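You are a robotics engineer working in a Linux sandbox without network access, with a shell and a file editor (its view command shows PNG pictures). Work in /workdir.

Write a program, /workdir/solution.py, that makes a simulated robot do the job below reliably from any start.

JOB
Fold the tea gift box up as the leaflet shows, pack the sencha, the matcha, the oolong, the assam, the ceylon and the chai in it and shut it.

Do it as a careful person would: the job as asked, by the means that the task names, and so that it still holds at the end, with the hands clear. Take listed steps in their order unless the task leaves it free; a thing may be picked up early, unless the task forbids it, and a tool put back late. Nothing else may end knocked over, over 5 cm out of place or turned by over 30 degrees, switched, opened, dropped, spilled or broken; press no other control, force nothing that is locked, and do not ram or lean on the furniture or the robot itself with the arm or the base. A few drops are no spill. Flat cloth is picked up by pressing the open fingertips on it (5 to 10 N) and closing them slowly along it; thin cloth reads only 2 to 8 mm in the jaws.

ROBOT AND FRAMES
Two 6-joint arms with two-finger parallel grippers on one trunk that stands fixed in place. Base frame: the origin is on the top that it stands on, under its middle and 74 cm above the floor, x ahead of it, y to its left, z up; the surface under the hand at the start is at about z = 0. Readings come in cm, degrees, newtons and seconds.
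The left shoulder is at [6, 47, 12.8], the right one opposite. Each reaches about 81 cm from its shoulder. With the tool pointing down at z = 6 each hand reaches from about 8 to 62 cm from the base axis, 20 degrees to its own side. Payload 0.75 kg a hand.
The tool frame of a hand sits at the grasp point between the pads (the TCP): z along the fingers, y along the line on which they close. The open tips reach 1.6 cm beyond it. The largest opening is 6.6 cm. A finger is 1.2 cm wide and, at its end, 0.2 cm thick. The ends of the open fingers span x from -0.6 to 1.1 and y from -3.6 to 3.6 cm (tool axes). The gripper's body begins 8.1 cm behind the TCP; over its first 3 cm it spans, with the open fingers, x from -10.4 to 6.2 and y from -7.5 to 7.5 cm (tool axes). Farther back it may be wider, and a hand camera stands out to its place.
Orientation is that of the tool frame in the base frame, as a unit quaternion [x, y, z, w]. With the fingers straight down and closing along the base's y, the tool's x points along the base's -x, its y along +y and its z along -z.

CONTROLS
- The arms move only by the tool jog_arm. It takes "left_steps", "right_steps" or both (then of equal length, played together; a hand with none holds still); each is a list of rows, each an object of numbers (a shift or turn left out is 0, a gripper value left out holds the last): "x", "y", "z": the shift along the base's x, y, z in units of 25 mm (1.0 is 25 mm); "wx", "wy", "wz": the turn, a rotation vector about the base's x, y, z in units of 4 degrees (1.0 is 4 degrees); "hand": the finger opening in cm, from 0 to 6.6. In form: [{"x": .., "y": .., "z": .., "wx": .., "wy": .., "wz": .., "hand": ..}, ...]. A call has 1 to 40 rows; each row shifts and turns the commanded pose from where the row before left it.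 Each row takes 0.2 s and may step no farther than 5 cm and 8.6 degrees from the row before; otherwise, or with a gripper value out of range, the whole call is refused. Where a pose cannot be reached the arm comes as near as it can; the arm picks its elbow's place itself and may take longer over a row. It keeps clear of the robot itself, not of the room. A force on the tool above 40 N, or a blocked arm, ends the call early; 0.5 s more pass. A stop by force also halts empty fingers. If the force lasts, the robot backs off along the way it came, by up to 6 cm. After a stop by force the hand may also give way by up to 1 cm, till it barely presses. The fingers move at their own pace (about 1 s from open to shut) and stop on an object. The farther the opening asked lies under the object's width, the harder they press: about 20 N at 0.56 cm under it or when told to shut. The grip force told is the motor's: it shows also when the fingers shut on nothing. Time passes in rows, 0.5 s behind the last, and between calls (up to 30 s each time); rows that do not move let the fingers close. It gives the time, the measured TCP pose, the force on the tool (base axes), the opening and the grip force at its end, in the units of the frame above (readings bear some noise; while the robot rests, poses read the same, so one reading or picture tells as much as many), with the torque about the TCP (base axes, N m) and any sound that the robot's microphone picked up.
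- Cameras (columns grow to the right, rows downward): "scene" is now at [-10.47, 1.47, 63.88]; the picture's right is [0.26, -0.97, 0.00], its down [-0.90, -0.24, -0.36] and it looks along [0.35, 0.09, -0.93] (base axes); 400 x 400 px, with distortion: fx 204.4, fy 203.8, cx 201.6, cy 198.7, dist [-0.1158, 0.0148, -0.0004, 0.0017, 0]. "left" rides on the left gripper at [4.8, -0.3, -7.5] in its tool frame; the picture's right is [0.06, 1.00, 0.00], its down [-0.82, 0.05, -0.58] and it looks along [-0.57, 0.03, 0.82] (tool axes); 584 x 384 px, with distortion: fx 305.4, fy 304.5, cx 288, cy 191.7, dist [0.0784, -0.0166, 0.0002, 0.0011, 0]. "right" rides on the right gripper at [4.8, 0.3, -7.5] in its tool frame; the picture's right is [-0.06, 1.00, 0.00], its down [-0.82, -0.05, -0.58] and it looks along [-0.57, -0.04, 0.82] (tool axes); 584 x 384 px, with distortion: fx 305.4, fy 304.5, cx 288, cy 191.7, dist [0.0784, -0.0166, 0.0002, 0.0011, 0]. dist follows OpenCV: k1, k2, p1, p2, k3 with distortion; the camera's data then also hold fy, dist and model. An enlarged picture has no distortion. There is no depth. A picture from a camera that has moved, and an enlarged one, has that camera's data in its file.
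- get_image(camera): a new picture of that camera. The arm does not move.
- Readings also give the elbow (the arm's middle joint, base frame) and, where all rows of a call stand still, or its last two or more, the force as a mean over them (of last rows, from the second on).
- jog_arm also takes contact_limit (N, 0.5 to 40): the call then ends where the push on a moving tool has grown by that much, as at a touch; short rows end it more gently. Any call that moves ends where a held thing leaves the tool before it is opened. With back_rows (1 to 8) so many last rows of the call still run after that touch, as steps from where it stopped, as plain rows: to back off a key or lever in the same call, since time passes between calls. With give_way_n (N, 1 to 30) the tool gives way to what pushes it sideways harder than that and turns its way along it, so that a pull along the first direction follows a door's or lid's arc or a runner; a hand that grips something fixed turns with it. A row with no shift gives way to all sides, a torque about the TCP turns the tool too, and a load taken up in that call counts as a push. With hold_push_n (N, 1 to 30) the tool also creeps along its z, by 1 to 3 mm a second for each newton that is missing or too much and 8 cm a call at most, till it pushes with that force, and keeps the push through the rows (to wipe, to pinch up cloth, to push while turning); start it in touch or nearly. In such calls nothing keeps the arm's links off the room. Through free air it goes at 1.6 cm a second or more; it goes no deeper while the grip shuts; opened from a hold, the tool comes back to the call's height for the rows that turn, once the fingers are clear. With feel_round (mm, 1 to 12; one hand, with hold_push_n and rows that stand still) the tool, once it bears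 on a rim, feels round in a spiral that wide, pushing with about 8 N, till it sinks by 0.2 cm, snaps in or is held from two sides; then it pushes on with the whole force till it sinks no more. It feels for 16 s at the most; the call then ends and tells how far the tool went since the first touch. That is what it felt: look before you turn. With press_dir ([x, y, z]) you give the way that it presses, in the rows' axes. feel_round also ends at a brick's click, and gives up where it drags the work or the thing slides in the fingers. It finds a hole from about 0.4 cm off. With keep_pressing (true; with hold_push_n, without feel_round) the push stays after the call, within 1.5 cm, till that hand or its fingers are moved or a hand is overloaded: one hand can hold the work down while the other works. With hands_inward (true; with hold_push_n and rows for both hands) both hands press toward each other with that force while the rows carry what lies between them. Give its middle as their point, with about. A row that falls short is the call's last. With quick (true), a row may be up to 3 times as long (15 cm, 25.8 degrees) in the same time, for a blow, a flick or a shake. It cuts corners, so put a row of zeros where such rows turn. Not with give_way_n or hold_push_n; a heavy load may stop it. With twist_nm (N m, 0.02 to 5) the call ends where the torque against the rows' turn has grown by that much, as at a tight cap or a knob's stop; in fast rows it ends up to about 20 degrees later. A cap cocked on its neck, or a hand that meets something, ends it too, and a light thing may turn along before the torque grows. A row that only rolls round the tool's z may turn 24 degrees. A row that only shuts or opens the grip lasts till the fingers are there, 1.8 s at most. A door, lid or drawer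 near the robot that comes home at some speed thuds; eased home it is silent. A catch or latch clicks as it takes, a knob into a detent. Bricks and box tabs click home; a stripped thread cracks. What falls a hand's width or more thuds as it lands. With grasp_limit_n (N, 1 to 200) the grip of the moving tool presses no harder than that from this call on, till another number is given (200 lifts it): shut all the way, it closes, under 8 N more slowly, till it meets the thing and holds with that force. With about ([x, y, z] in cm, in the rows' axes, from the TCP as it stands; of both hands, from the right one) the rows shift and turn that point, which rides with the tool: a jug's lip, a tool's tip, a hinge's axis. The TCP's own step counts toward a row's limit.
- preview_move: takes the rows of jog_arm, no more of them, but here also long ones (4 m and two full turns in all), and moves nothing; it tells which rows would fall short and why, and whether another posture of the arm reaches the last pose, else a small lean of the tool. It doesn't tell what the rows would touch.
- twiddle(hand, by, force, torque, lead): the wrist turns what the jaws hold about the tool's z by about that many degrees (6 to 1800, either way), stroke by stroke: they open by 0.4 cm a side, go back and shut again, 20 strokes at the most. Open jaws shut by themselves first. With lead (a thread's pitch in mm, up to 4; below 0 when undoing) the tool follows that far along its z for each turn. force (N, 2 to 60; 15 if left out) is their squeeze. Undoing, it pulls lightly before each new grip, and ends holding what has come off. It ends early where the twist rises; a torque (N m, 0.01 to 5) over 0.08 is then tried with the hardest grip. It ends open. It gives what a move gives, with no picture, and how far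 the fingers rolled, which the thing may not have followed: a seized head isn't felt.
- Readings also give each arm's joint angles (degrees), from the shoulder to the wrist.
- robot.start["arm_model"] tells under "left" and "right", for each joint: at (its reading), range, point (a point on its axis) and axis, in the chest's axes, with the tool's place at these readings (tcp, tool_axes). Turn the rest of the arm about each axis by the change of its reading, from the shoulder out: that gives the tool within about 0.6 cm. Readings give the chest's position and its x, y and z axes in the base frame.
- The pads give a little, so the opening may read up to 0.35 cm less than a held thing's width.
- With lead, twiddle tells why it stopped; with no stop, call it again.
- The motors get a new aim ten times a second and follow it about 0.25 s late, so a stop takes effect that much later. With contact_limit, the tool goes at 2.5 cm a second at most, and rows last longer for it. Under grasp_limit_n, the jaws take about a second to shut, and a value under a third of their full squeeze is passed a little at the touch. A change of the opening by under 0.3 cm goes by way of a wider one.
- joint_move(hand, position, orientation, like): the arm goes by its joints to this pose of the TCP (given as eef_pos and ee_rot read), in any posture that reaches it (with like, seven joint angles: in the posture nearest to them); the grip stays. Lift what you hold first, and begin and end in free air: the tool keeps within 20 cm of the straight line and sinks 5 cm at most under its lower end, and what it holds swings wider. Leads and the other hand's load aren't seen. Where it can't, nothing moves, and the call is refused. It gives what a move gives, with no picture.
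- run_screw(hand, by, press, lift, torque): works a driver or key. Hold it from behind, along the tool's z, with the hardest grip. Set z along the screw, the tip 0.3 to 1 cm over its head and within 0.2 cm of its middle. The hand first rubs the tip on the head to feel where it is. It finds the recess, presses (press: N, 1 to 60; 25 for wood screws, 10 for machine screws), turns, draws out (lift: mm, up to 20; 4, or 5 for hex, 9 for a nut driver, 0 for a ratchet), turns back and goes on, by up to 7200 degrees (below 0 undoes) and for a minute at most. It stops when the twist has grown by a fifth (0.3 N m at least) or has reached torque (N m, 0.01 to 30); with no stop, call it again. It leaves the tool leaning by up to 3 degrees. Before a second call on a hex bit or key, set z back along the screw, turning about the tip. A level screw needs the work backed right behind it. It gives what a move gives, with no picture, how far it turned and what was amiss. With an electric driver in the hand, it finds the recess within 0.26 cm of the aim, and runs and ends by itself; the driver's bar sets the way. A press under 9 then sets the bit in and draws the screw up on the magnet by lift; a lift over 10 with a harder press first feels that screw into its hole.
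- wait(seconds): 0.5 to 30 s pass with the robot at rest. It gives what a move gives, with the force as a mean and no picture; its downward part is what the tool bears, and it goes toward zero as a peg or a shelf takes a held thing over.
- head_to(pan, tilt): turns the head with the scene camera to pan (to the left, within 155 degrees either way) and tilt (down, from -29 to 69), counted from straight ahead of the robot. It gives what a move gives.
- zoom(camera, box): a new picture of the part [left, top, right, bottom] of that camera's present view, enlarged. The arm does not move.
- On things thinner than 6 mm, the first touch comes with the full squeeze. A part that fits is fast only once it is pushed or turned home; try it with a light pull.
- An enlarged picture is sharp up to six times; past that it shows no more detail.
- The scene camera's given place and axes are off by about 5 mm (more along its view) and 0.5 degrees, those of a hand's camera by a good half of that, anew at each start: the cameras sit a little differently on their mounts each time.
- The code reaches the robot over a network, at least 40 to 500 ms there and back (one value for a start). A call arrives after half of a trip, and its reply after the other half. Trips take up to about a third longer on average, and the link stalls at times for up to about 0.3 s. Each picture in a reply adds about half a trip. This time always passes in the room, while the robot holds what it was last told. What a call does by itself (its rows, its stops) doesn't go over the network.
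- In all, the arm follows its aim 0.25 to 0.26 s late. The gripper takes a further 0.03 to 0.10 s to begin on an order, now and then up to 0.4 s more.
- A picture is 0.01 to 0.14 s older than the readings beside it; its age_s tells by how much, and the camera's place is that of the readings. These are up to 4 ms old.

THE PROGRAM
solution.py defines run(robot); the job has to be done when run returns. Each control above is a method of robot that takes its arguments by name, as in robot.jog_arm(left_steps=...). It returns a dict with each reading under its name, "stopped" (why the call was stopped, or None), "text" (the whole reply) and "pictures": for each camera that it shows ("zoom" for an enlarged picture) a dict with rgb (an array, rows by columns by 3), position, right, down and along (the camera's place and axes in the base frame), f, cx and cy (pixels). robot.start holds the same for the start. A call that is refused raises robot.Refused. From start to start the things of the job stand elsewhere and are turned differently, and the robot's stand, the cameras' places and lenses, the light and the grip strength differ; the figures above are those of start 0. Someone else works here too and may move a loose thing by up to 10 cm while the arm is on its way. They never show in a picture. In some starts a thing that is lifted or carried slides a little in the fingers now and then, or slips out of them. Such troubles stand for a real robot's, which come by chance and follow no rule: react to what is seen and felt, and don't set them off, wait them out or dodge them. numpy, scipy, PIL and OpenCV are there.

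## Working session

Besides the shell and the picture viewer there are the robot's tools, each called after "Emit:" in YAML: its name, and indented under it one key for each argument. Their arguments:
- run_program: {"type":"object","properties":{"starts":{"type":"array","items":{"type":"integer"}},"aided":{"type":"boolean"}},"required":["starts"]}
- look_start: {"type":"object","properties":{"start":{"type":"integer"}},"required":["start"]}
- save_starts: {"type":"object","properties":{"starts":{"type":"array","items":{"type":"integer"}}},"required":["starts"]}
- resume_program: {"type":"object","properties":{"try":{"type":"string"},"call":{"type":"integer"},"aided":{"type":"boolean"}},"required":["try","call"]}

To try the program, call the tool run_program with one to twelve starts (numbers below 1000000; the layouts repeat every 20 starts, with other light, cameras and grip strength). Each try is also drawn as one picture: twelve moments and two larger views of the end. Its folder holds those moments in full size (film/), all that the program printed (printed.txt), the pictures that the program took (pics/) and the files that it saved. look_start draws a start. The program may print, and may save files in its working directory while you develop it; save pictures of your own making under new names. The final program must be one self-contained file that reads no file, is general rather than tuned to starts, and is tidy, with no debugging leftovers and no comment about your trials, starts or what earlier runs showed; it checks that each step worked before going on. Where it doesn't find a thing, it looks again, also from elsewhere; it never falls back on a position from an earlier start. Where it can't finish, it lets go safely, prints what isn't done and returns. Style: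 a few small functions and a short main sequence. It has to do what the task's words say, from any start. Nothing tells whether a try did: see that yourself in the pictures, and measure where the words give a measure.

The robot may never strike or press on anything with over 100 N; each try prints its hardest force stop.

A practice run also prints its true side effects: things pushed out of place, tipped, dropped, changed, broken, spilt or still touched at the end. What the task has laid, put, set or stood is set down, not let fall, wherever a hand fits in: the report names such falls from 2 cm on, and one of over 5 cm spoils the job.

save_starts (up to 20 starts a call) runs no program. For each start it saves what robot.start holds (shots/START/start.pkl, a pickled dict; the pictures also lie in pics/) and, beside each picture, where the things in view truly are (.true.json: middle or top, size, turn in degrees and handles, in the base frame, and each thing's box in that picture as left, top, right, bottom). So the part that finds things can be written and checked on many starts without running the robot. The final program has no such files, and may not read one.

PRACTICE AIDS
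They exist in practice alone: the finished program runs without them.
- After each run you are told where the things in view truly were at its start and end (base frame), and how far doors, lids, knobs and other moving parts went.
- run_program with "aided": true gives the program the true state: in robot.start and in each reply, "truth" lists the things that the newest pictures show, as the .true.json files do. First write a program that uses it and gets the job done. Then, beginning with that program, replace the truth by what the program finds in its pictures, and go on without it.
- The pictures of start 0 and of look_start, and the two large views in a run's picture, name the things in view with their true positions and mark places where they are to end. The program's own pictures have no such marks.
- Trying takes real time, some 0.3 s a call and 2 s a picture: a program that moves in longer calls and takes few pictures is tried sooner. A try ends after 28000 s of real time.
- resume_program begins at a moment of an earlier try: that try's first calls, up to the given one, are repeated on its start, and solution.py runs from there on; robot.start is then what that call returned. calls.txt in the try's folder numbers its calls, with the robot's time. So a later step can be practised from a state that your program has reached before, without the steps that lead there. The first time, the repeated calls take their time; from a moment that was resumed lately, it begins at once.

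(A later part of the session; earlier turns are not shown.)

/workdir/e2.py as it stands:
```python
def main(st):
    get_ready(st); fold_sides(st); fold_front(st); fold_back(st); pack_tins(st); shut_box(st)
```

View /tmp/m0.png

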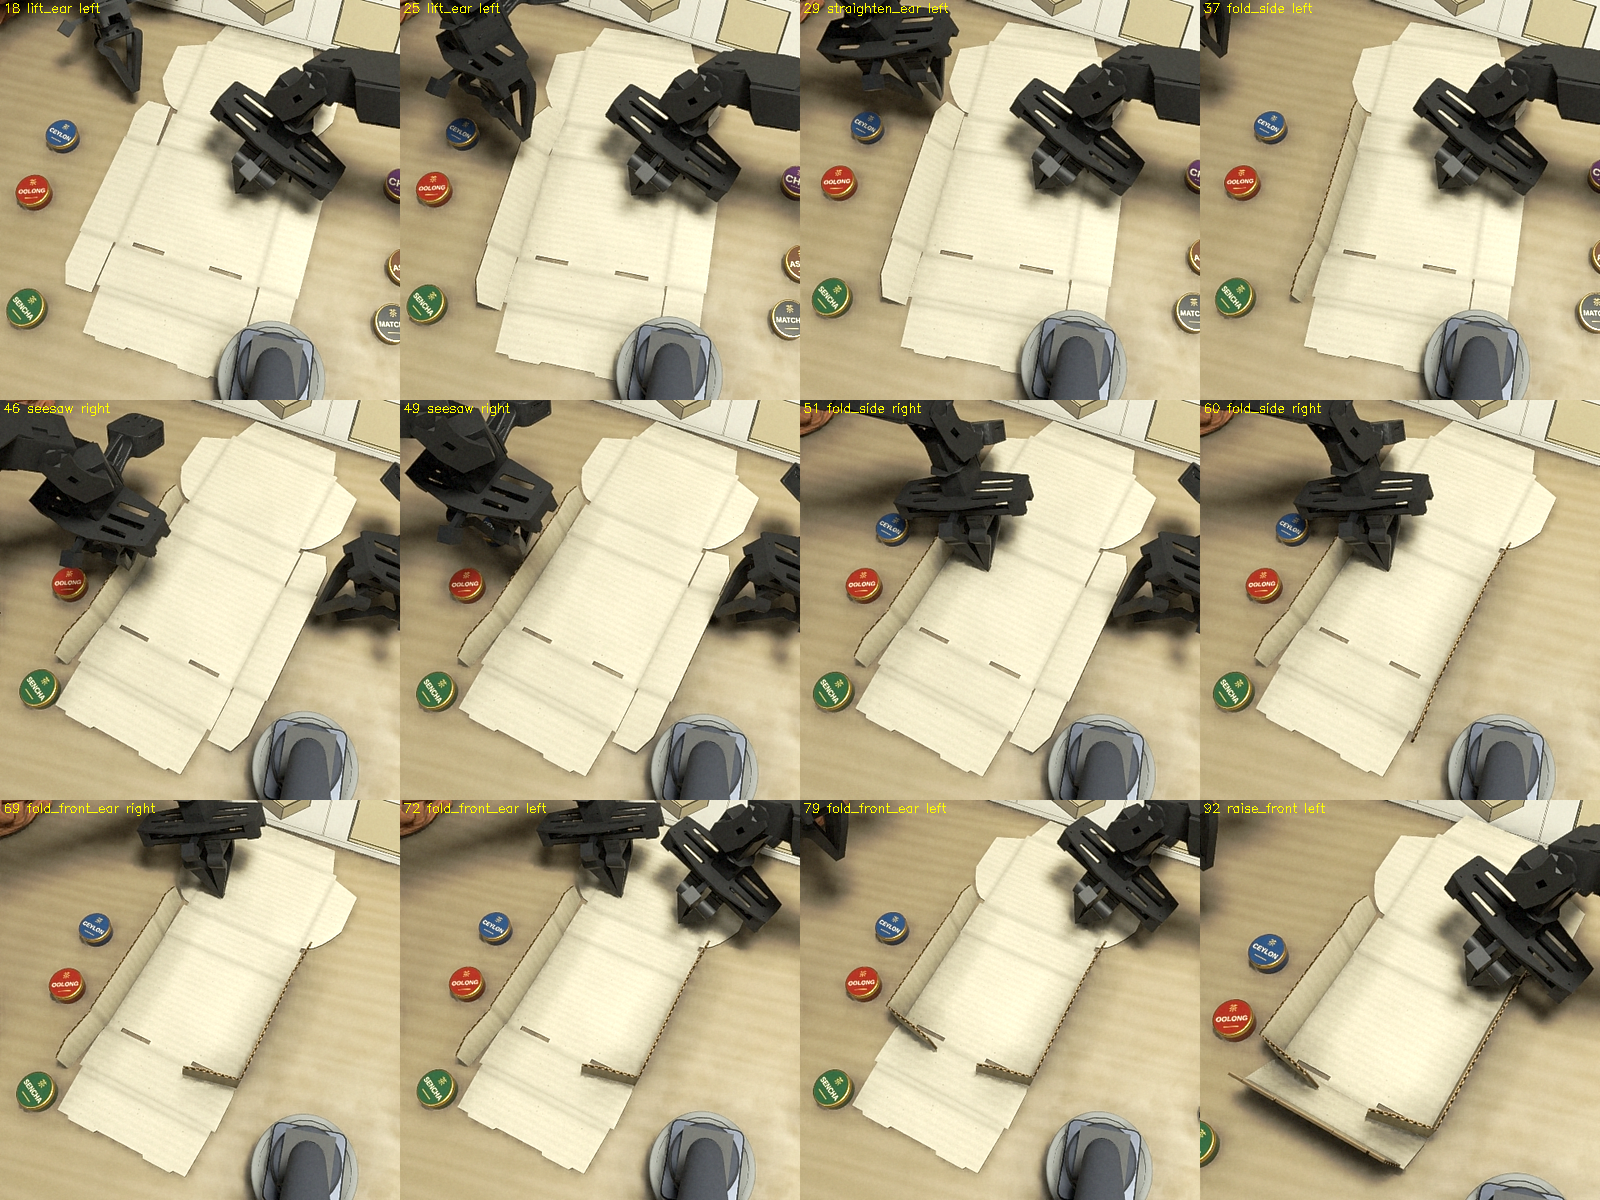

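```bash
cd /workdir && ls && wc -l base.py vis.py find.py tins.py arm.py job.py dbg.py e2.py && cat mk.sh
```

```text
__pycache__
arm.py
base.py
cal.pkl
dbg.py
e1.py
e2.py
e3.py
e4.py
fake.py
find.py
finger.pkl
job.py
lab.py
log.txt
mk.sh
mont.py
old
pics
runs
sec.py
shots
solution.py
start0
summ.py
tins.py
tools.py
vis.py
vw.py
   51 base.py
  220 vis.py
   21 find.py
   42 tins.py
  267 arm.py
  596 job.py
  129 dbg.py
    2 e2.py
 1328 total
#!/bin/bash
# mk.sh [-r RUN CALL] 'python statements for main(st)' : build a dev solution.py (optionally with a resumed state)
cd /workdir
if [ "$1" = "-r" ]; then R=$2; C=$3; shift 3; fi
cat base.py vis.py find.py tins.py arm.py job.py dbg.py > solution.py
if [ -f "$1" ]; then cat "$1" >> solution.py; else printf 'def main(st):\n    %s\n' "$1" >> solution.py; fi
if [ -n "$R" ]; then python3 - <<PY >> solution.py
import pickle,base64,glob
d=pickle.load(open(sorted(glob.glob('/workdir/runs/$R*/snaps.pkl'),key=len)[0],'rb'))
print('STATE=',repr(($C,base64.b64encode(d[$C]).decode())))
PY
fi
python3 -m py_compile solution.py
```

```bash
cd /workdir && cat base.py vis.py find.py
```

```text
import re
from collections import namedtuple
from contextlib import suppress

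import cv2
import numpy as np
from scipy.linalg import block_diag
from scipy.ndimage import gaussian_filter1d, map_coordinates, maximum_filter1d
from scipy.optimize import least_squares, linear_sum_assignment
from scipy.spatial.transform import Rotation

SIDE = {"left": 1, "right": -1}
UP = np.array([0.0, 0.0, 1.0])

# ---------------------------------------------------------------- geometry


def unit(v):
    return np.asarray(v, float) / np.linalg.norm(v)


def turn(axis, degrees):
    return cv2.Rodrigues(unit(axis) * np.radians(degrees))[0]


def pose(position, axes=np.eye(3)):
    frame = np.eye(4)
    frame[:3, :3], frame[:3, 3] = axes, position
    return frame


def turn_about(point, axis, degrees):
    axes = turn(axis, degrees)
    return pose(point - axes @ point, axes)


def carry(frame, points):
    return np.asarray(points, float) @ frame[:3, :3].T + frame[:3, 3]


def nudge(six, pivot):
    """A shift (cm) and a turn (rotation vector, degrees) about the pivot."""
    axes = cv2.Rodrigues(np.radians(six[3:]))[0]
    return pose(six[:3] + pivot - axes @ pivot, axes)


def between(start, end):
    """The shift and turn that take one pose to another."""
    return np.r_[end[:3, 3] - start[:3, 3], Rotation.from_matrix(end[:3, :3] @ start[:3, :3].T).as_rotvec(degrees=True)]


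# ---------------------------------------------------------------- the box

CARD = 0.3


def mirrored(half):
    """The whole outline of a panel from its left half."""
    return half + [(x, -y) for x, y in half[::-1]]


def box_panels():
    """name: (parent, point on the crease, its axis, outline in the flat blank).

    Box axes: x toward the lid, y to the left. The outline's closing edge is the crease."""
    fore, aft = (0, 1, 0), (0, -1, 0)
    panels = {
        "floor": (None, (0, 0), fore, mirrored([(-6.65, 8.15), (6.65, 8.15)])),
        "front": ("floor", (-6.65, 0), fore, mirrored([(-6.65, 8.15), (-11.15, 8.15)])),
        "rim": ("front", (-11.15, 0), fore, mirrored([(-11.15, 7.75), (-11.8, 7.75)])),
        "inner": ("rim", (-11.8, 0), fore, mirrored(
            [(-11.8, 7.75), (-15.95, 7.45), (-15.95, 6.15), (-16.25, 5.95), (-16.25, 2.8), (-15.95, 2.6)])),
        "back": ("floor", (6.65, 0), aft, mirrored([(6.65, 8.07), (11.15, 8.07)])),
        "lid": ("back", (11.15, 0), aft, mirrored([(11.15, 7.7), (23.4, 7.7)])),
        "flap": ("lid", (23.4, 0), aft, mirrored([(23.4, 7.1), (27.0, 6.0)])),
    }
    pairs = {
        "side": ("floor", (0, 8.15), None, [(-6.3, 8.15), (-6.3, 12.5), (6.3, 12.5), (6.3, 8.15)]),
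        "front ear": ("side", (-6.3, 0), fore,
                      [(-6.3, 8.35), (-12.05, 8.35), (-12.05, 11.3), (-10.1, 12.35), (-6.3, 12.35)]),
        "back ear": ("side", (6.3, 0), aft, [(6.3, 8.35), (11.45, 8.35), (11.45, 11.35), (9.6, 12.35), (6.3, 12.35)]),
        "wing": ("lid", (0, 7.7), None, [(11.65, 7.7), (11.9, 8.45), (12.4, 9.2), (13.3, 10.0), (14.45, 10.7),
                                         (15.75, 11.3), (21.25, 11.3), (22.6, 7.7)]),
    }
    for hand, s in SIDE.items():
        for name, (parent, (x, y), axis, outline) in pairs.items():
            parent = f"{hand} side" if parent == "side" else parent
            panels[f"{hand} {name}"] = (parent, (x, s * y), axis or (s, 0, 0), [(u, s * v) for u, v in outline])
    return panels


PANELS = box_panels()
NAMES = list(PANELS)
SLOTS = [[(-6.13, s * 2.6), (-6.13, s * 6.2), (-5.68, s * 6.2), (-5.68, s * 2.6)] for s in (1, -1)]


def panel_frames(state):
    """Where each panel is: 4x4 maps from the flat blank to the table."""
    frames = {}
    for name, (parent, point, axis, _) in PANELS.items():
        if parent is None:
            frames[name] = pose([state["x"], state["y"], 0], turn(UP, state["yaw"]))
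        else:
            frames[name] = frames[parent] @ turn_about([*point, CARD / 2], axis, state[name])
    return frames


def inside(outline, xy):
    """Which of the points lie in the polygon."""
    a = np.array(outline, float)
    b = np.roll(a, -1, 0)
    x, y = xy[:, :1], xy[:, 1:2]
    cross = a[:, 0] + (y - a[:, 1]) * (b[:, 0] - a[:, 0]) / (b[:, 1] - a[:, 1] + 1e-12)
    return (((a[:, 1] > y) != (b[:, 1] > y)) & (x < cross)).sum(1) % 2 == 1


def cut_edges(gap=0.35):
    """Points along the cut edges of the blank: their panel, place and outward direction."""
    found = []
    rings = [(name, PANELS[name][3]) for name in NAMES] + [("floor", slot) for slot in SLOTS]
    for name, ring in rings:
        for a, b in zip(np.array(ring), np.roll(ring, -1, 0)):
            count = max(1, int(np.linalg.norm(b - a) / gap))
            found += [(NAMES.index(name), a + (b - a) * (k + 0.5) / count, s * unit([b[1] - a[1], a[0] - b[0]]))
                      for k in range(count) for s in (1, -1)]
    panel, point, out = map(np.array, zip(*found))

    def on_card(xy):
        return np.any([inside(PANELS[n][3], xy) for n in NAMES], 0) & ~np.any([inside(s, xy) for s in SLOTS], 0)

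    keep = on_card(point - 0.05 * out) & ~on_card(point + 0.05 * out)
    return panel[keep], point[keep], out[keep]


EDGE_PANEL, EDGE_POINT, EDGE_OUT = cut_edges()

# ---------------------------------------------------------------- seeing


class View:
    """A picture with its camera; `place` maps the camera's axes to the table."""

    def __init__(self, picture, shift=np.eye(4)):
        self.rgb = picture["rgb"]
        axes = Rotation.from_matrix(np.column_stack([picture[k] for k in ("right", "down", "along")])).as_matrix()
        self.place = shift @ pose(picture["position"], axes)
        self.lens = np.array([[picture["f"], 0, picture["cx"]], [0, picture.get("fy", picture["f"]), picture["cy"]],
                              [0, 0, 1]], float)
        self.dist = np.array(picture.get("dist", np.zeros(5)), float)
        grey = cv2.GaussianBlur(self.rgb.astype(np.float32) @ np.float32([0.2, 0.35, 0.45]), (0, 0), 0.7)
        self.light = grey / np.percentile(grey, 95)
        dark = cv2.morphologyEx((self.light < 0.2).astype(np.uint8), cv2.MORPH_OPEN, np.ones((9, 9), np.uint8))
        self.clear = cv2.erode(1 - dark, np.ones((7, 7), np.uint8), borderValue=0).astype(np.float32)

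    def pixels(self, points, place=None):
        p = carry(np.linalg.inv(self.place if place is None else place), points)
        xy = np.clip(p[..., :2] / np.maximum(p[..., 2:], 0.1), -1.6, 1.6)
        x, y, r2 = xy[..., 0], xy[..., 1], (xy ** 2).sum(-1)
        k1, k2, p1, p2, k3 = self.dist
        scale = 1 + r2 * (k1 + r2 * (k2 + r2 * k3))
        bent = np.stack([x * scale + 2 * p1 * x * y + p2 * (r2 + 2 * x * x),
                         y * scale + p1 * (r2 + 2 * y * y) + 2 * p2 * x * y], -1)
        return bent * np.diag(self.lens)[:2] + self.lens[:2, 2]

    def on_plane(self, pixels, height):
        xy = cv2.undistortPoints(np.array(pixels, float).reshape(-1, 1, 2), self.lens, self.dist)[:, 0]
        rays = np.column_stack([xy, np.ones(len(xy))]) @ self.place[:3, :3].T
        return self.place[:3, 3] + rays * (height - self.place[2, 3]) / rays[:, 2:]


def sample(image, pixels):
    return map_coordinates(image, [pixels[..., 1], pixels[..., 0]], order=1, cval=0.0)


def visible_edges(state, eye):
    """The cut edges that the box doesn't hide from the eye: their numbers, and which face shows."""
    frames = panel_frames(state)
    stack = np.array([frames[n] for n in NAMES])
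    eyes = np.array([carry(np.linalg.inv(f), eye) for f in stack])
    level = np.where(eyes[EDGE_PANEL, 2] > CARD / 2, CARD, 0.0)
    flat = np.column_stack([EDGE_POINT, level])
    points = np.einsum("nij,nj->ni", stack[EDGE_PANEL, :3, :3], flat) + stack[EDGE_PANEL, :3, 3]
    seen = np.abs(eyes[EDGE_PANEL, 2] - level) > 0.08 * np.linalg.norm(points - eye, axis=1)
    seen &= (EDGE_PANEL != NAMES.index("flap")) | (EDGE_POINT[:, 0] < 25.5) | (points[:, 2] > 2)  # under the leaflet
    for k, name in enumerate(NAMES):
        local = carry(np.linalg.inv(stack[k]), points)
        for face in (0, CARD):
            share = (face - local[:, 2]) / (eyes[k, 2] - local[:, 2] + 1e-9)
            hit = local + share[:, None] * (eyes[k] - local)
            seen &= ~((share > 0.004) & (share < 1) & (EDGE_PANEL != k) & inside(PANELS[name][3], hit))
    return np.flatnonzero(seen), level[seen]


def edge_pixels(view, state, place, which, level):
    """Where these edge points show in the view, and the outward direction there."""
    frames = panel_frames(state)
    stack = np.array([frames[n] for n in NAMES])[EDGE_PANEL[which]]
    along = EDGE_OUT[which] @ [[0, 1], [-1, 0]]
    flat = np.stack([np.column_stack([EDGE_POINT[which] + 0.1 * d, level]) for d in (0, along, EDGE_OUT[which])])
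    at, on, out = view.pixels(np.einsum("nij,knj->kni", stack[:, :3, :3], flat) + stack[:, :3, 3], place)
    normal = (on - at) @ [[0, 1], [-1, 0]]
    normal /= np.linalg.norm(normal, axis=1, keepdims=True) + 1e-9
    return at, normal * np.sign(((out - at) * normal).sum(1, keepdims=True))


def edge_strength(view, at, normal, reach):
    """How sharply the picture turns darker outward, pixel by pixel along each normal."""
    steps = np.arange(-reach - 1, reach + 2)
    path = at[:, None] + steps[None, :, None] * normal[:, None]
    light, clear = sample(view.light, path), sample(view.clear, path)
    drop = (light[:, :-2] - light[:, 2:]) / (light[:, :-2] + light[:, 2:] + 0.25)
    return drop * (clear[:, 1:-1] > 0.99), clear[:, reach + 1] > 0.99


def fit_box(view, state, loose, spread=None, pivot=None):
    """Lays the box's cut edges on the picture.

    `loose` tells how far each named value of the state may be off, `spread` (6x6) how far the camera may be
    shifted and turned (cm, degrees) about `pivot`. Gives the state, the camera's correction, the share of the
    edges that were found, and the values' covariance."""
    keys = list(loose)
    pivot = view.place[:3, 3] if pivot is None else pivot
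    root = block_diag(np.linalg.cholesky(np.eye(6) * 1e-8 if spread is None else spread), *loose.values())

    def unpack(z):
        v = root @ z
        return {**state, **{k: state[k] + d for k, d in zip(keys, v[6:])}}, nudge(v[:6], pivot)

    def linearised(z):
        now, shift = unpack(z)
        edges = visible_edges(now, (shift @ view.place)[:3, 3])
        at, normal = edge_pixels(view, now, shift @ view.place, *edges)
        half = np.array(view.light.shape[::-1]) / 2
        near = (np.abs(at - half) < half + 60).all(1)
        slopes = []
        for step in np.eye(len(z)) * 0.01:
            now, shift = unpack(z + step)
            slopes.append(((edge_pixels(view, now, shift @ view.place, *edges)[0] - at) * normal).sum(1) / 0.01)
        return at[near], normal[near], np.array(slopes).T[near]

    def search(z, scale):
        at, normal, slopes = linearised(z)
        reach = int(np.clip(2.5 * scale * np.percentile(np.linalg.norm(slopes, axis=1), 80), 4, 60))
        drop = np.clip(edge_strength(view, at, normal, reach)[0], 0, 0.12)
        drop = gaussian_filter1d(maximum_filter1d(drop, 1 + 2 * (reach // 12), axis=1), 0.7 + reach / 20, axis=1)
        tries = np.random.default_rng(0).normal(size=(4000, len(z))) * scale
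        offsets = np.clip(np.rint(tries @ slopes.T).astype(int), -reach, reach) + reach
        score = drop[np.arange(len(at)), offsets].sum(1) - 0.05 * ((z + tries) ** 2).sum(1)
        return z + tries[np.argsort(-score)[:4]]

    def polish(z):
        for reach in (12, 8, 5, 3, 3):
            at, normal, slopes = linearised(z)
            drop, clear = edge_strength(view, at, normal, reach)
            steps = np.arange(-reach, reach + 1)
            best = np.clip((np.minimum(drop, 0.1 + 0.2 * drop) * (1 - 0.4 * np.abs(steps) / reach)).argmax(1), 1, 2 * reach - 1)
            a, b, c = (drop[np.arange(len(at)), best + k] for k in (-1, 0, 1))
            off = steps[best] + np.clip((a - c) / (2 * (a - 2 * b + c) - 1e-9), -1, 1)
            move = np.zeros(len(z))
            for _ in range(6):
                weight = (b > 0.025) / (1 + ((off - slopes @ move) / max(0.8, reach / 4)) ** 2) ** 2 / 4
                info = slopes.T @ (slopes * weight[:, None]) + np.eye(len(z))
                move = np.linalg.solve(info, slopes.T @ (weight * off) - z)
            z = z + move
        found = (b > 0.025) & (np.abs(off - slopes @ move) < 1.2)
        return found.sum() - 0.3 * (clear & ~found).sum() - z @ z / 2, z, found.sum(), clear.sum(), info

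    zero = np.zeros(len(root))
    starts = [zero] + [search(z, 0.3)[0] for z in search(zero, 1.0)]
    _, z, found, shown, info = max(map(polish, starts), key=lambda result: result[0])
    return (*unpack(z), (int(found), int(shown)), root @ np.linalg.inv(info) @ root.T)


def find_blank(view):
    """Roughly where the flat blank lies: its outline is slid and turned over a plan of the table."""
    cell, span = 0.5, 60
    grid = np.stack(np.meshgrid(np.arange(-30, 80, cell), np.arange(-60, 60, cell), [CARD], indexing="ij"), -1)[:, :, 0]
    plan = sample(np.clip(view.light, 0.4, 1.1), view.pixels(grid)).astype(np.float32)
    rises = np.gradient(cv2.GaussianBlur(plan, (0, 0), 1.2))
    best = []
    for yaw in range(-45, 46, 3):
        axes = turn(UP, yaw)[:2, :2]
        rows, columns = (np.rint(EDGE_POINT @ axes.T / cell).astype(int) + span).T
        score = 0
        for rise, out in zip(rises, (EDGE_OUT @ axes.T).T):
            outline = np.zeros((2 * span + 1, 2 * span + 1), np.float32)
            np.add.at(outline, (rows, columns), -out)
            score = score + cv2.filter2D(np.clip(rise, -0.04, 0.04), -1, outline, borderType=cv2.BORDER_CONSTANT)
        best.append((score.max(), yaw, *grid[np.unravel_index(score.argmax(), score.shape)][:2]))
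    _, yaw, x, y = max(best)
    return {"x": x, "y": y, "yaw": yaw}
```

```bash
cd /workdir && cat tins.py arm.py
```

```text
# ---------------------------------------------------------------- seeing the tins

TIN_WIDTH, TIN_HEIGHT = 3.8, 1.9
LID_TINTS = {"sencha": (-0.6, -0.4), "matcha": (-0.06, 0.1), "oolong": (1.1, -0.25),
             "assam": (0.32, -0.3), "ceylon": (-0.45, 0.6), "chai": (0.4, 0.55)}  # log red/green and blue/green


def find_discs(view, middle, reach, height=TIN_HEIGHT):
    """Level discs of a tin's size at that height, the roundest first: roundness (to 1), foot, tint against the table."""
    cell = 0.12
    steps = np.arange(-reach, reach, cell)
    grid = np.stack(np.meshgrid(middle[0] + steps, middle[1] + steps, [height], indexing="ij"), -1)[:, :, 0]
    plan = cv2.remap(view.rgb, view.pixels(grid).astype(np.float32), None, cv2.INTER_LINEAR, borderMode=cv2.BORDER_REPLICATE)
    plan = np.log(cv2.GaussianBlur(plan.astype(np.float32), (0, 0), 0.7) + 4)
    rises = np.gradient(plan, axis=0) + 1j * np.gradient(plan, axis=1)
    edges = (rises ** 2).sum(-1) / ((np.abs(rises) ** 2).sum(-1) + 0.006)  # doubled angles: either way round
    steps = np.arange(-20, 21) * cell
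    around = steps[:, None] + 1j * steps
    arcs = []
    for angle in np.arange(8) * np.pi / 4:
        ring = np.exp(-0.5 * ((np.abs(around) - 1.8) / 0.13) ** 2) * (np.abs(np.angle(around / np.exp(1j * angle))) < np.pi / 8)
        ring = ring / ring.sum() * np.exp(2j * np.angle(around))
        arcs.append(sum(cv2.filter2D(part(edges), -1, part(ring), borderType=cv2.BORDER_CONSTANT) for part in (np.real, np.imag)))
    score = np.sort(arcs, 0)[1:6].mean(0)
    tints = plan[..., ::2] - plan[..., 1:2]
    table = np.median(tints[plan[..., 1] > np.median(plan[..., 1])], 0)
    lid = np.argwhere(np.abs(around) < 1.45) - 20
    discs = []
    for peak in np.argwhere((score == cv2.dilate(score, np.ones((25, 25)))) & (score > 0.2)):
        cells = tuple(np.clip(peak + lid, 0, len(plan) - 1).T)
        unlettered = plan[cells].sum(1) <= np.median(plan[cells].sum(1))
        discs.append((score[tuple(peak)], grid[tuple(peak)] - TIN_HEIGHT * UP, tints[cells][unlettered].mean(0) - table))
    return sorted(discs, key=lambda disc: -disc[0])


def name_tins(discs):
    """The feet of those tins that are among the discs, by their names."""
    misfit = np.array([[0.5 * np.linalg.norm(tint - lid) - roundness for roundness, _, tint in discs] + [-0.3] * len(LID_TINTS)
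                       for lid in LID_TINTS.values()])
    return {name: discs[k][1] for name, k in zip(LID_TINTS, linear_sum_assignment(misfit)[1]) if k < len(discs)}
# ---------------------------------------------------------------- the arms

JOINTS = [0, 1, 3, 4, 5, 6]  # the third of the seven readings is no joint
LAG = np.array([0.2, 0.55, 0.55, 0.4, 0.45, 0.25])  # degrees that friction keeps each joint behind its aim
STIFFNESS = np.array([1.2, 4.5, 4.5, 2.0, 3.0, 1.0])  # N m per degree
PLAY = np.diag([0.08, 0.08, 0.08, 0.4, 0.4, 0.3]) ** 2  # how far the hand strays from its calibration
TIP = np.array([0.39, 0.0, 1.56])  # the middle of the shut fingers' end, in the tool frame
OPEN = 6.6
MAST_BERTH = 12.0  # how far a passing hand keeps from the trunk

# A stretch of a hand's way: the tool's true pose at its end, its push there (N), cm a row, the jaws' opening.
Leg = namedtuple("Leg", "pose push step width", defaults=(np.zeros(3), 4.0, None))


class Failure(Exception):
    """A step of the job can't be done."""


def finger_edges(width):
    """Points on the fingers' outlines as the hand camera sees them, the edges' directions and the finger's side."""
    lines = [((0.88, 0, 1.55), (-0.1, 0, 1.57)), ((-0.1, 0, 1.57), (-1.6, 0.41, -2.5)),
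             ((1.49, 1.51, -1.5), (0.88, 0.2, 1.55))]
    rows = [(((1 - t) * a + t * b + (0, width / 2, 0)) * (1, s, 1), (b - a) * (1, s, 1), s)
            for s in (1, -1) for a, b in np.array(lines) for t in np.linspace(0.15, 0.85, 10)]
    return map(np.array, zip(*rows))


def camera_mount(view, tool, width):
    """The hand camera's place in the tool frame, found from where the fingers show."""
    mount = np.linalg.inv(tool) @ view.place
    points, along, side = finger_edges(width)
    shift = np.zeros(3)
    for reach in (25, 10, 4):
        at, on, *moved = (view.pixels(points + d, pose(shift) @ mount) for d in (0, 0.01 * along, *(-0.01 * np.eye(3))))
        normal = (on - at) @ [[0, 1], [-1, 0]] * side[:, None]
        normal /= np.linalg.norm(normal, axis=1, keepdims=True)
        steps = np.arange(-reach, reach + 1)
        light = sample(view.light, at[:, None] + steps[None, :, None] * normal[:, None])
        rise = np.maximum(np.diff(light), 0) * (light[:, :-1] < 0.5)
        peak = rise * (np.abs(np.arange(2 * reach) - rise.argmax(1)[:, None]) <= 2)
        off = peak @ (steps[:-1] + 0.5) / (peak.sum(1) + 1e-9)
        slopes = np.stack([((m - at) * normal).sum(1) / 0.01 for m in moved], 1)
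        good = peak.sum(1) > 0.1
        shift += least_squares(lambda d: np.r_[(slopes @ d - off)[good], (shift + d) / 0.3], np.zeros(3), loss="cauchy").x
    return pose(shift) @ mount


class Arm:
    """One arm: where its hand truly is, and which aims take it along a way."""

    def __init__(self, hand, start):
        self.hand, self.side = hand, SIDE[hand]
        model = start["arm_model"][hand]
        self.zero, self.range, self.axes, self.points = (
            np.array(model[k], float)[JOINTS] for k in ("at", "range", "axis", "point"))
        self.points += start["chest position"]
        self.range[2, 0] = 15  # the elbow is never quite stretched
        self.home = pose(np.add(model["tcp"], start["chest position"]),
                         Rotation.from_matrix(np.transpose(model["tool_axes"])).as_matrix())
        self.bias = np.zeros(9)  # of the six joints and of the arm's foot
        self.bias_spread = np.diag([1.2, 1.2, 1.2, 2.5, 2, 2.5, 0.9, 0.9, 0.3]) ** 2
        self.stray = np.zeros(6)
        self.sag = np.array([0, -0.5, -0.45, 0, -0.15, 0])  # degrees that its weight takes each joint off its aim
        self.read(start)
        self.restart()
        self.mount = camera_mount(View(start["pictures"][hand]), self.reading, self.width)

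    def chain(self, joints):
        """The tool's pose at these joint angles, and how each joint shifts and turns it (per degree)."""
        frame, axes, points = np.eye(4), [], []
        for axis, point, angle in zip(self.axes, self.points, joints - self.zero):
            axes.append(frame[:3, :3] @ axis)
            points.append(carry(frame, point))
            frame = frame @ turn_about(point, axis, angle)
        tool = frame @ self.home
        return tool, np.hstack([np.radians(np.cross(axes, tool[:3, 3] - points)), axes]).T

    def solve(self, target, joints):
        """The joint angles near the given ones that put the tool at the target."""
        weight = np.array([1, 1, 1, 0.3, 0.3, 0.3])
        for _ in range(40):
            tool, slopes = self.chain(joints)
            miss, slopes = between(tool, target) * weight, slopes * weight[:, None]
            if np.abs(miss).max() < 0.004:
                break
            step = np.linalg.solve(slopes.T @ slopes + 2e-4 * np.eye(6), slopes.T @ miss)
            joints = np.clip(joints + step / max(1, np.abs(step).max() / 15), *self.range.T)
        return joints

    def true_pose(self, joints):
        tool = pose(self.bias[6:]) @ self.chain(joints + self.bias[:6])[0]
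        return nudge(self.stray, tool[:3, 3]) @ tool

    def joints_for(self, target, joints):
        target = pose(-self.bias[6:]) @ nudge(-self.stray, target[:3, 3]) @ target
        return self.solve(target, joints + self.bias[:6]) - self.bias[:6]

    def read(self, reply):
        self.reading = pose(reply[self.hand + "_eef_pos"], Rotation.from_quat(reply[self.hand + "_ee_rot"]).as_matrix())
        self.joints = self.solve(self.reading, np.array(reply[self.hand + "_joint angles"])[JOINTS])
        self.tool = self.true_pose(self.joints)
        self.width = reply[self.hand + "_width"]
        self.force = np.array(reply[self.hand + "_wrist_force"])

    def row(self, leg):
        """The row that takes the tool to the end of a short leg, in spite of friction."""
        wish = self.joints_for(leg.pose, self.wish)
        lean = np.degrees(self.chain(wish)[1][:3].T @ leg.push) / 100 / STIFFNESS
        self.drag = np.clip(self.drag + (wish + lean - self.wish - self.lean) / 0.12, -1, 1)
        self.wish, self.lean, self.goal, self.push = wish, lean, leg.pose, leg.push
        step = between(self.aim, self.chain(wish + lean + LAG * self.drag + self.sag)[0])
        step /= max(1, np.linalg.norm(step[:3]) / 4.9, np.linalg.norm(step[3:]) / 8.5)
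        self.aim = nudge(step, self.aim[:3, 3]) @ self.aim
        row = dict(zip(("x", "y", "z", "wx", "wy", "wz"), (step / [2.5, 2.5, 2.5, 4, 4, 4]).tolist()))
        return row if leg.width is None else row | {"hand": float(leg.width)}

    def divide(self, way):
        """The way in legs of one row each."""
        legs = [Leg(self.goal, self.push)]
        for leg in way:
            start, push = legs[-1][:2]
            span = between(start, leg.pose)
            count = max(np.linalg.norm(span[:3]) / leg.step, np.linalg.norm(span[3:]) / 7,
                        np.linalg.norm(leg.push - push) / 7, 0.01)
            legs += [leg._replace(pose=nudge(span * t, start[:3, 3]) @ start, push=push + t * (leg.push - push))
                     for t in np.linspace(0, 1, int(np.ceil(count)) + 1)[1:]]
        return legs[1:]

    def restart(self):
        """Goes on from where the arm stands."""
        self.aim, self.goal, self.wish = self.reading, self.tool, self.joints
        self.push, self.lean, self.drag = np.zeros(3), np.zeros(6), np.zeros(6)

    def learn_sag(self):
        """After a move through free air: aims off by what the joints fell short."""
        self.sag = np.clip(self.sag + 0.5 * np.clip(self.wish - self.joints, -0.6, 0.6), -1.5, 1.5)

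    def tip(self, offset=0.0):
        return carry(self.tool, TIP + (0, offset, 0))


def hand_pose(tip, pointing, closing, offset=0.0):
    """The tool's pose with the fingers' end (or a point `offset` beside it) at `tip`."""
    z = unit(pointing)
    y = unit(closing - z * np.dot(closing, z))
    axes = np.column_stack([np.cross(y, z), y, z])
    return pose(tip - axes @ (TIP + (0, offset, 0)), axes)


class Station:
    """The robot with its two arms, and what is known of the box."""

    def __init__(self, robot):
        self.robot = robot
        self.arms = {hand: Arm(hand, robot.start) for hand in SIDE}
        self.overview = View(robot.start["pictures"]["scene"])
        self.scene_shift = np.eye(4)
        self.clicks = 0
        self.box = {name: 0.0 for name in NAMES[1:]}

    def take(self, reply):
        self.clicks += str(reply.get("heard")).count("click")
        for arm in self.arms.values():
            arm.read(reply)
        return reply

    def frame(self, panel="floor", **angles):
        """Where a panel is, or where it would be with these creases folded so."""
        return panel_frames({**self.box, **angles})[panel]

    def spot(self, hand, x, y, z):
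        """A point given in the box's axes, with y counted toward the hand's own side."""
        return carry(self.frame(), (x, SIDE[hand] * y, z))

    def finger(self, hand, tip, tilt, swing, twist=None, offset=0.0):
        """The hand's pose with its fingers' end at `tip`.

        It leans by `tilt` toward its own side, turned by `swing` toward the lid. The jaws' line is turned
        by `twist` in the same way; `offset` picks a point on it, outward from the middle."""
        s = SIDE[hand]
        lean, jaws = (turn(UP, self.box["yaw"] - s * a)[:, 1] for a in (swing, swing if twist is None else twist))
        pointing = -UP * np.cos(np.radians(tilt)) - s * lean * np.sin(np.radians(tilt))
        return hand_pose(tip, pointing, jaws, s * offset)

    def over(self, hand, target, height=7.0, width=None):
        """A way up, across at that height and down to the target."""
        def raised(at):
            return pose(UP * max(0.0, height + 3.3 * abs(at[2, 1]) - carry(at, TIP)[2])) @ at

        if np.abs(between(self.arms[hand].goal, target)).max() < 1:
            return [Leg(target, width=width)]
        start, end = raised(self.arms[hand].goal), raised(target)
        half_way = nudge(between(start, end) / 2, start[:3, 3]) @ start
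        if start[:3, 0] @ end[:3, 0] < -0.6:  # the wrist turns the way round that it can
            half_way = self.finger(hand, carry(half_way, TIP), 0, 0, 90)
        half_way[0, 3] = max(half_way[0, 3], np.sqrt(max(0, MAST_BERTH ** 2 - half_way[1, 3] ** 2)))
        return [Leg(start), Leg(half_way), Leg(end, width=width), Leg(target, step=3)]

    def move(self, ways, free=False, laden=False):
        """Takes hands along their ways, side by side. With `free` they end in free air."""
        todo = {hand: self.arms[hand].divide(way) for hand, way in ways.items() if way}
        while todo:
            done = min(40, max(map(len, todo.values())))
            reply = self.take(self.robot.jog_arm(**{
                hand + "_steps": [*map(self.arms[hand].row, legs[:done]), *[{"x": 0}] * (done - len(legs))]
                for hand, legs in todo.items()}))
            if reply["stopped"] or "out of reach" in reply["text"]:
                holds = {hand: [Leg(arm.goal, arm.push)] for hand, arm in self.arms.items() if hand not in todo and arm.push.any()}
                for arm in self.arms.values():
                    arm.restart()
                if laden or "left the tool" not in reply["text"]:
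                    raise Failure("a move was stopped")
                done = int(re.search(r"row (\d+)", reply["text"])[1])  # a finger only lost its touch with the card
                todo = {hand: legs[min(done, len(legs)) - 1:] for hand, legs in todo.items()} | holds
            else:
                todo = {hand: legs[done:] for hand, legs in todo.items() if legs[done:]}
        for hand in ways if free else ():
            self.arms[hand].learn_sag()

    def settle(self, hand, within=0.12):
        """Corrects a hand that stands in free air till it is at its goal."""
        arm = self.arms[hand]
        for _ in range(2):
            if np.linalg.norm(arm.tool[:3, 3] - arm.goal[:3, 3]) > within:
                self.move({hand: [Leg(arm.goal)]}, free=True)

    def hand_view(self, hand):
        arm = self.arms[hand]
        view = View(self.robot.get_image(camera=hand)["pictures"][hand])
        view.place = arm.tool @ arm.mount
        return view

    def scene_view(self, points):
        """An enlarged picture of the part of the scene that holds these points."""
        pixels = self.overview.pixels(points, self.scene_shift @ self.overview.place)
        middle, half = (pixels.max(0) + pixels.min(0)) / 2, np.ptp(pixels, axis=0).max() / 2 + 6
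        box = np.clip(np.r_[middle - half, middle + half], 0, np.tile(self.overview.light.shape[::-1], 2))
        return View(self.robot.zoom(camera="scene", box=box.astype(int).tolist())["pictures"]["zoom"], self.scene_shift)

    def box_view(self):
        frames = panel_frames(self.box)
        return self.scene_view(np.vstack([carry(frames[n], np.pad(PANELS[n][3], ((0, 0), (0, 1)))) for n in NAMES]))

    def look(self, panels=(), moved=0.4):
        """Finds anew where the box lies and how far these panels are folded."""
        loose = {"x": moved, "y": moved, "yaw": 4 * moved, **{name: 10.0 for name in panels}}
        self.box, _, quality, _ = fit_box(self.box_view(), self.box, loose)
        return quality

    def calibrate(self, hand):
        """Learns from the blank in the hand's picture how the arm truly stands."""
        arm = self.arms[hand]
        arm.stray = np.zeros(6)
        view = self.hand_view(hand)
        view.place = arm.true_pose(arm.joints) @ arm.mount
        tool = arm.true_pose(arm.joints)
        slopes = np.hstack([arm.chain(arm.joints)[1], np.eye(6)[:, :3]])
        spread = slopes @ arm.bias_spread @ slopes.T + PLAY
        _, shift, quality, left = fit_box(view, self.box, {}, spread, tool[:3, 3])
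        seen = shift @ tool
        gain = arm.bias_spread @ slopes.T @ np.linalg.inv(spread)
        arm.bias += gain @ between(tool, seen)
        arm.bias_spread -= gain @ (spread - left) @ gain.T
        arm.stray = between(arm.true_pose(arm.joints), seen)
        arm.tool = seen
        arm.goal = arm.true_pose(arm.wish)
        return quality, between(tool, seen), arm.stray
```

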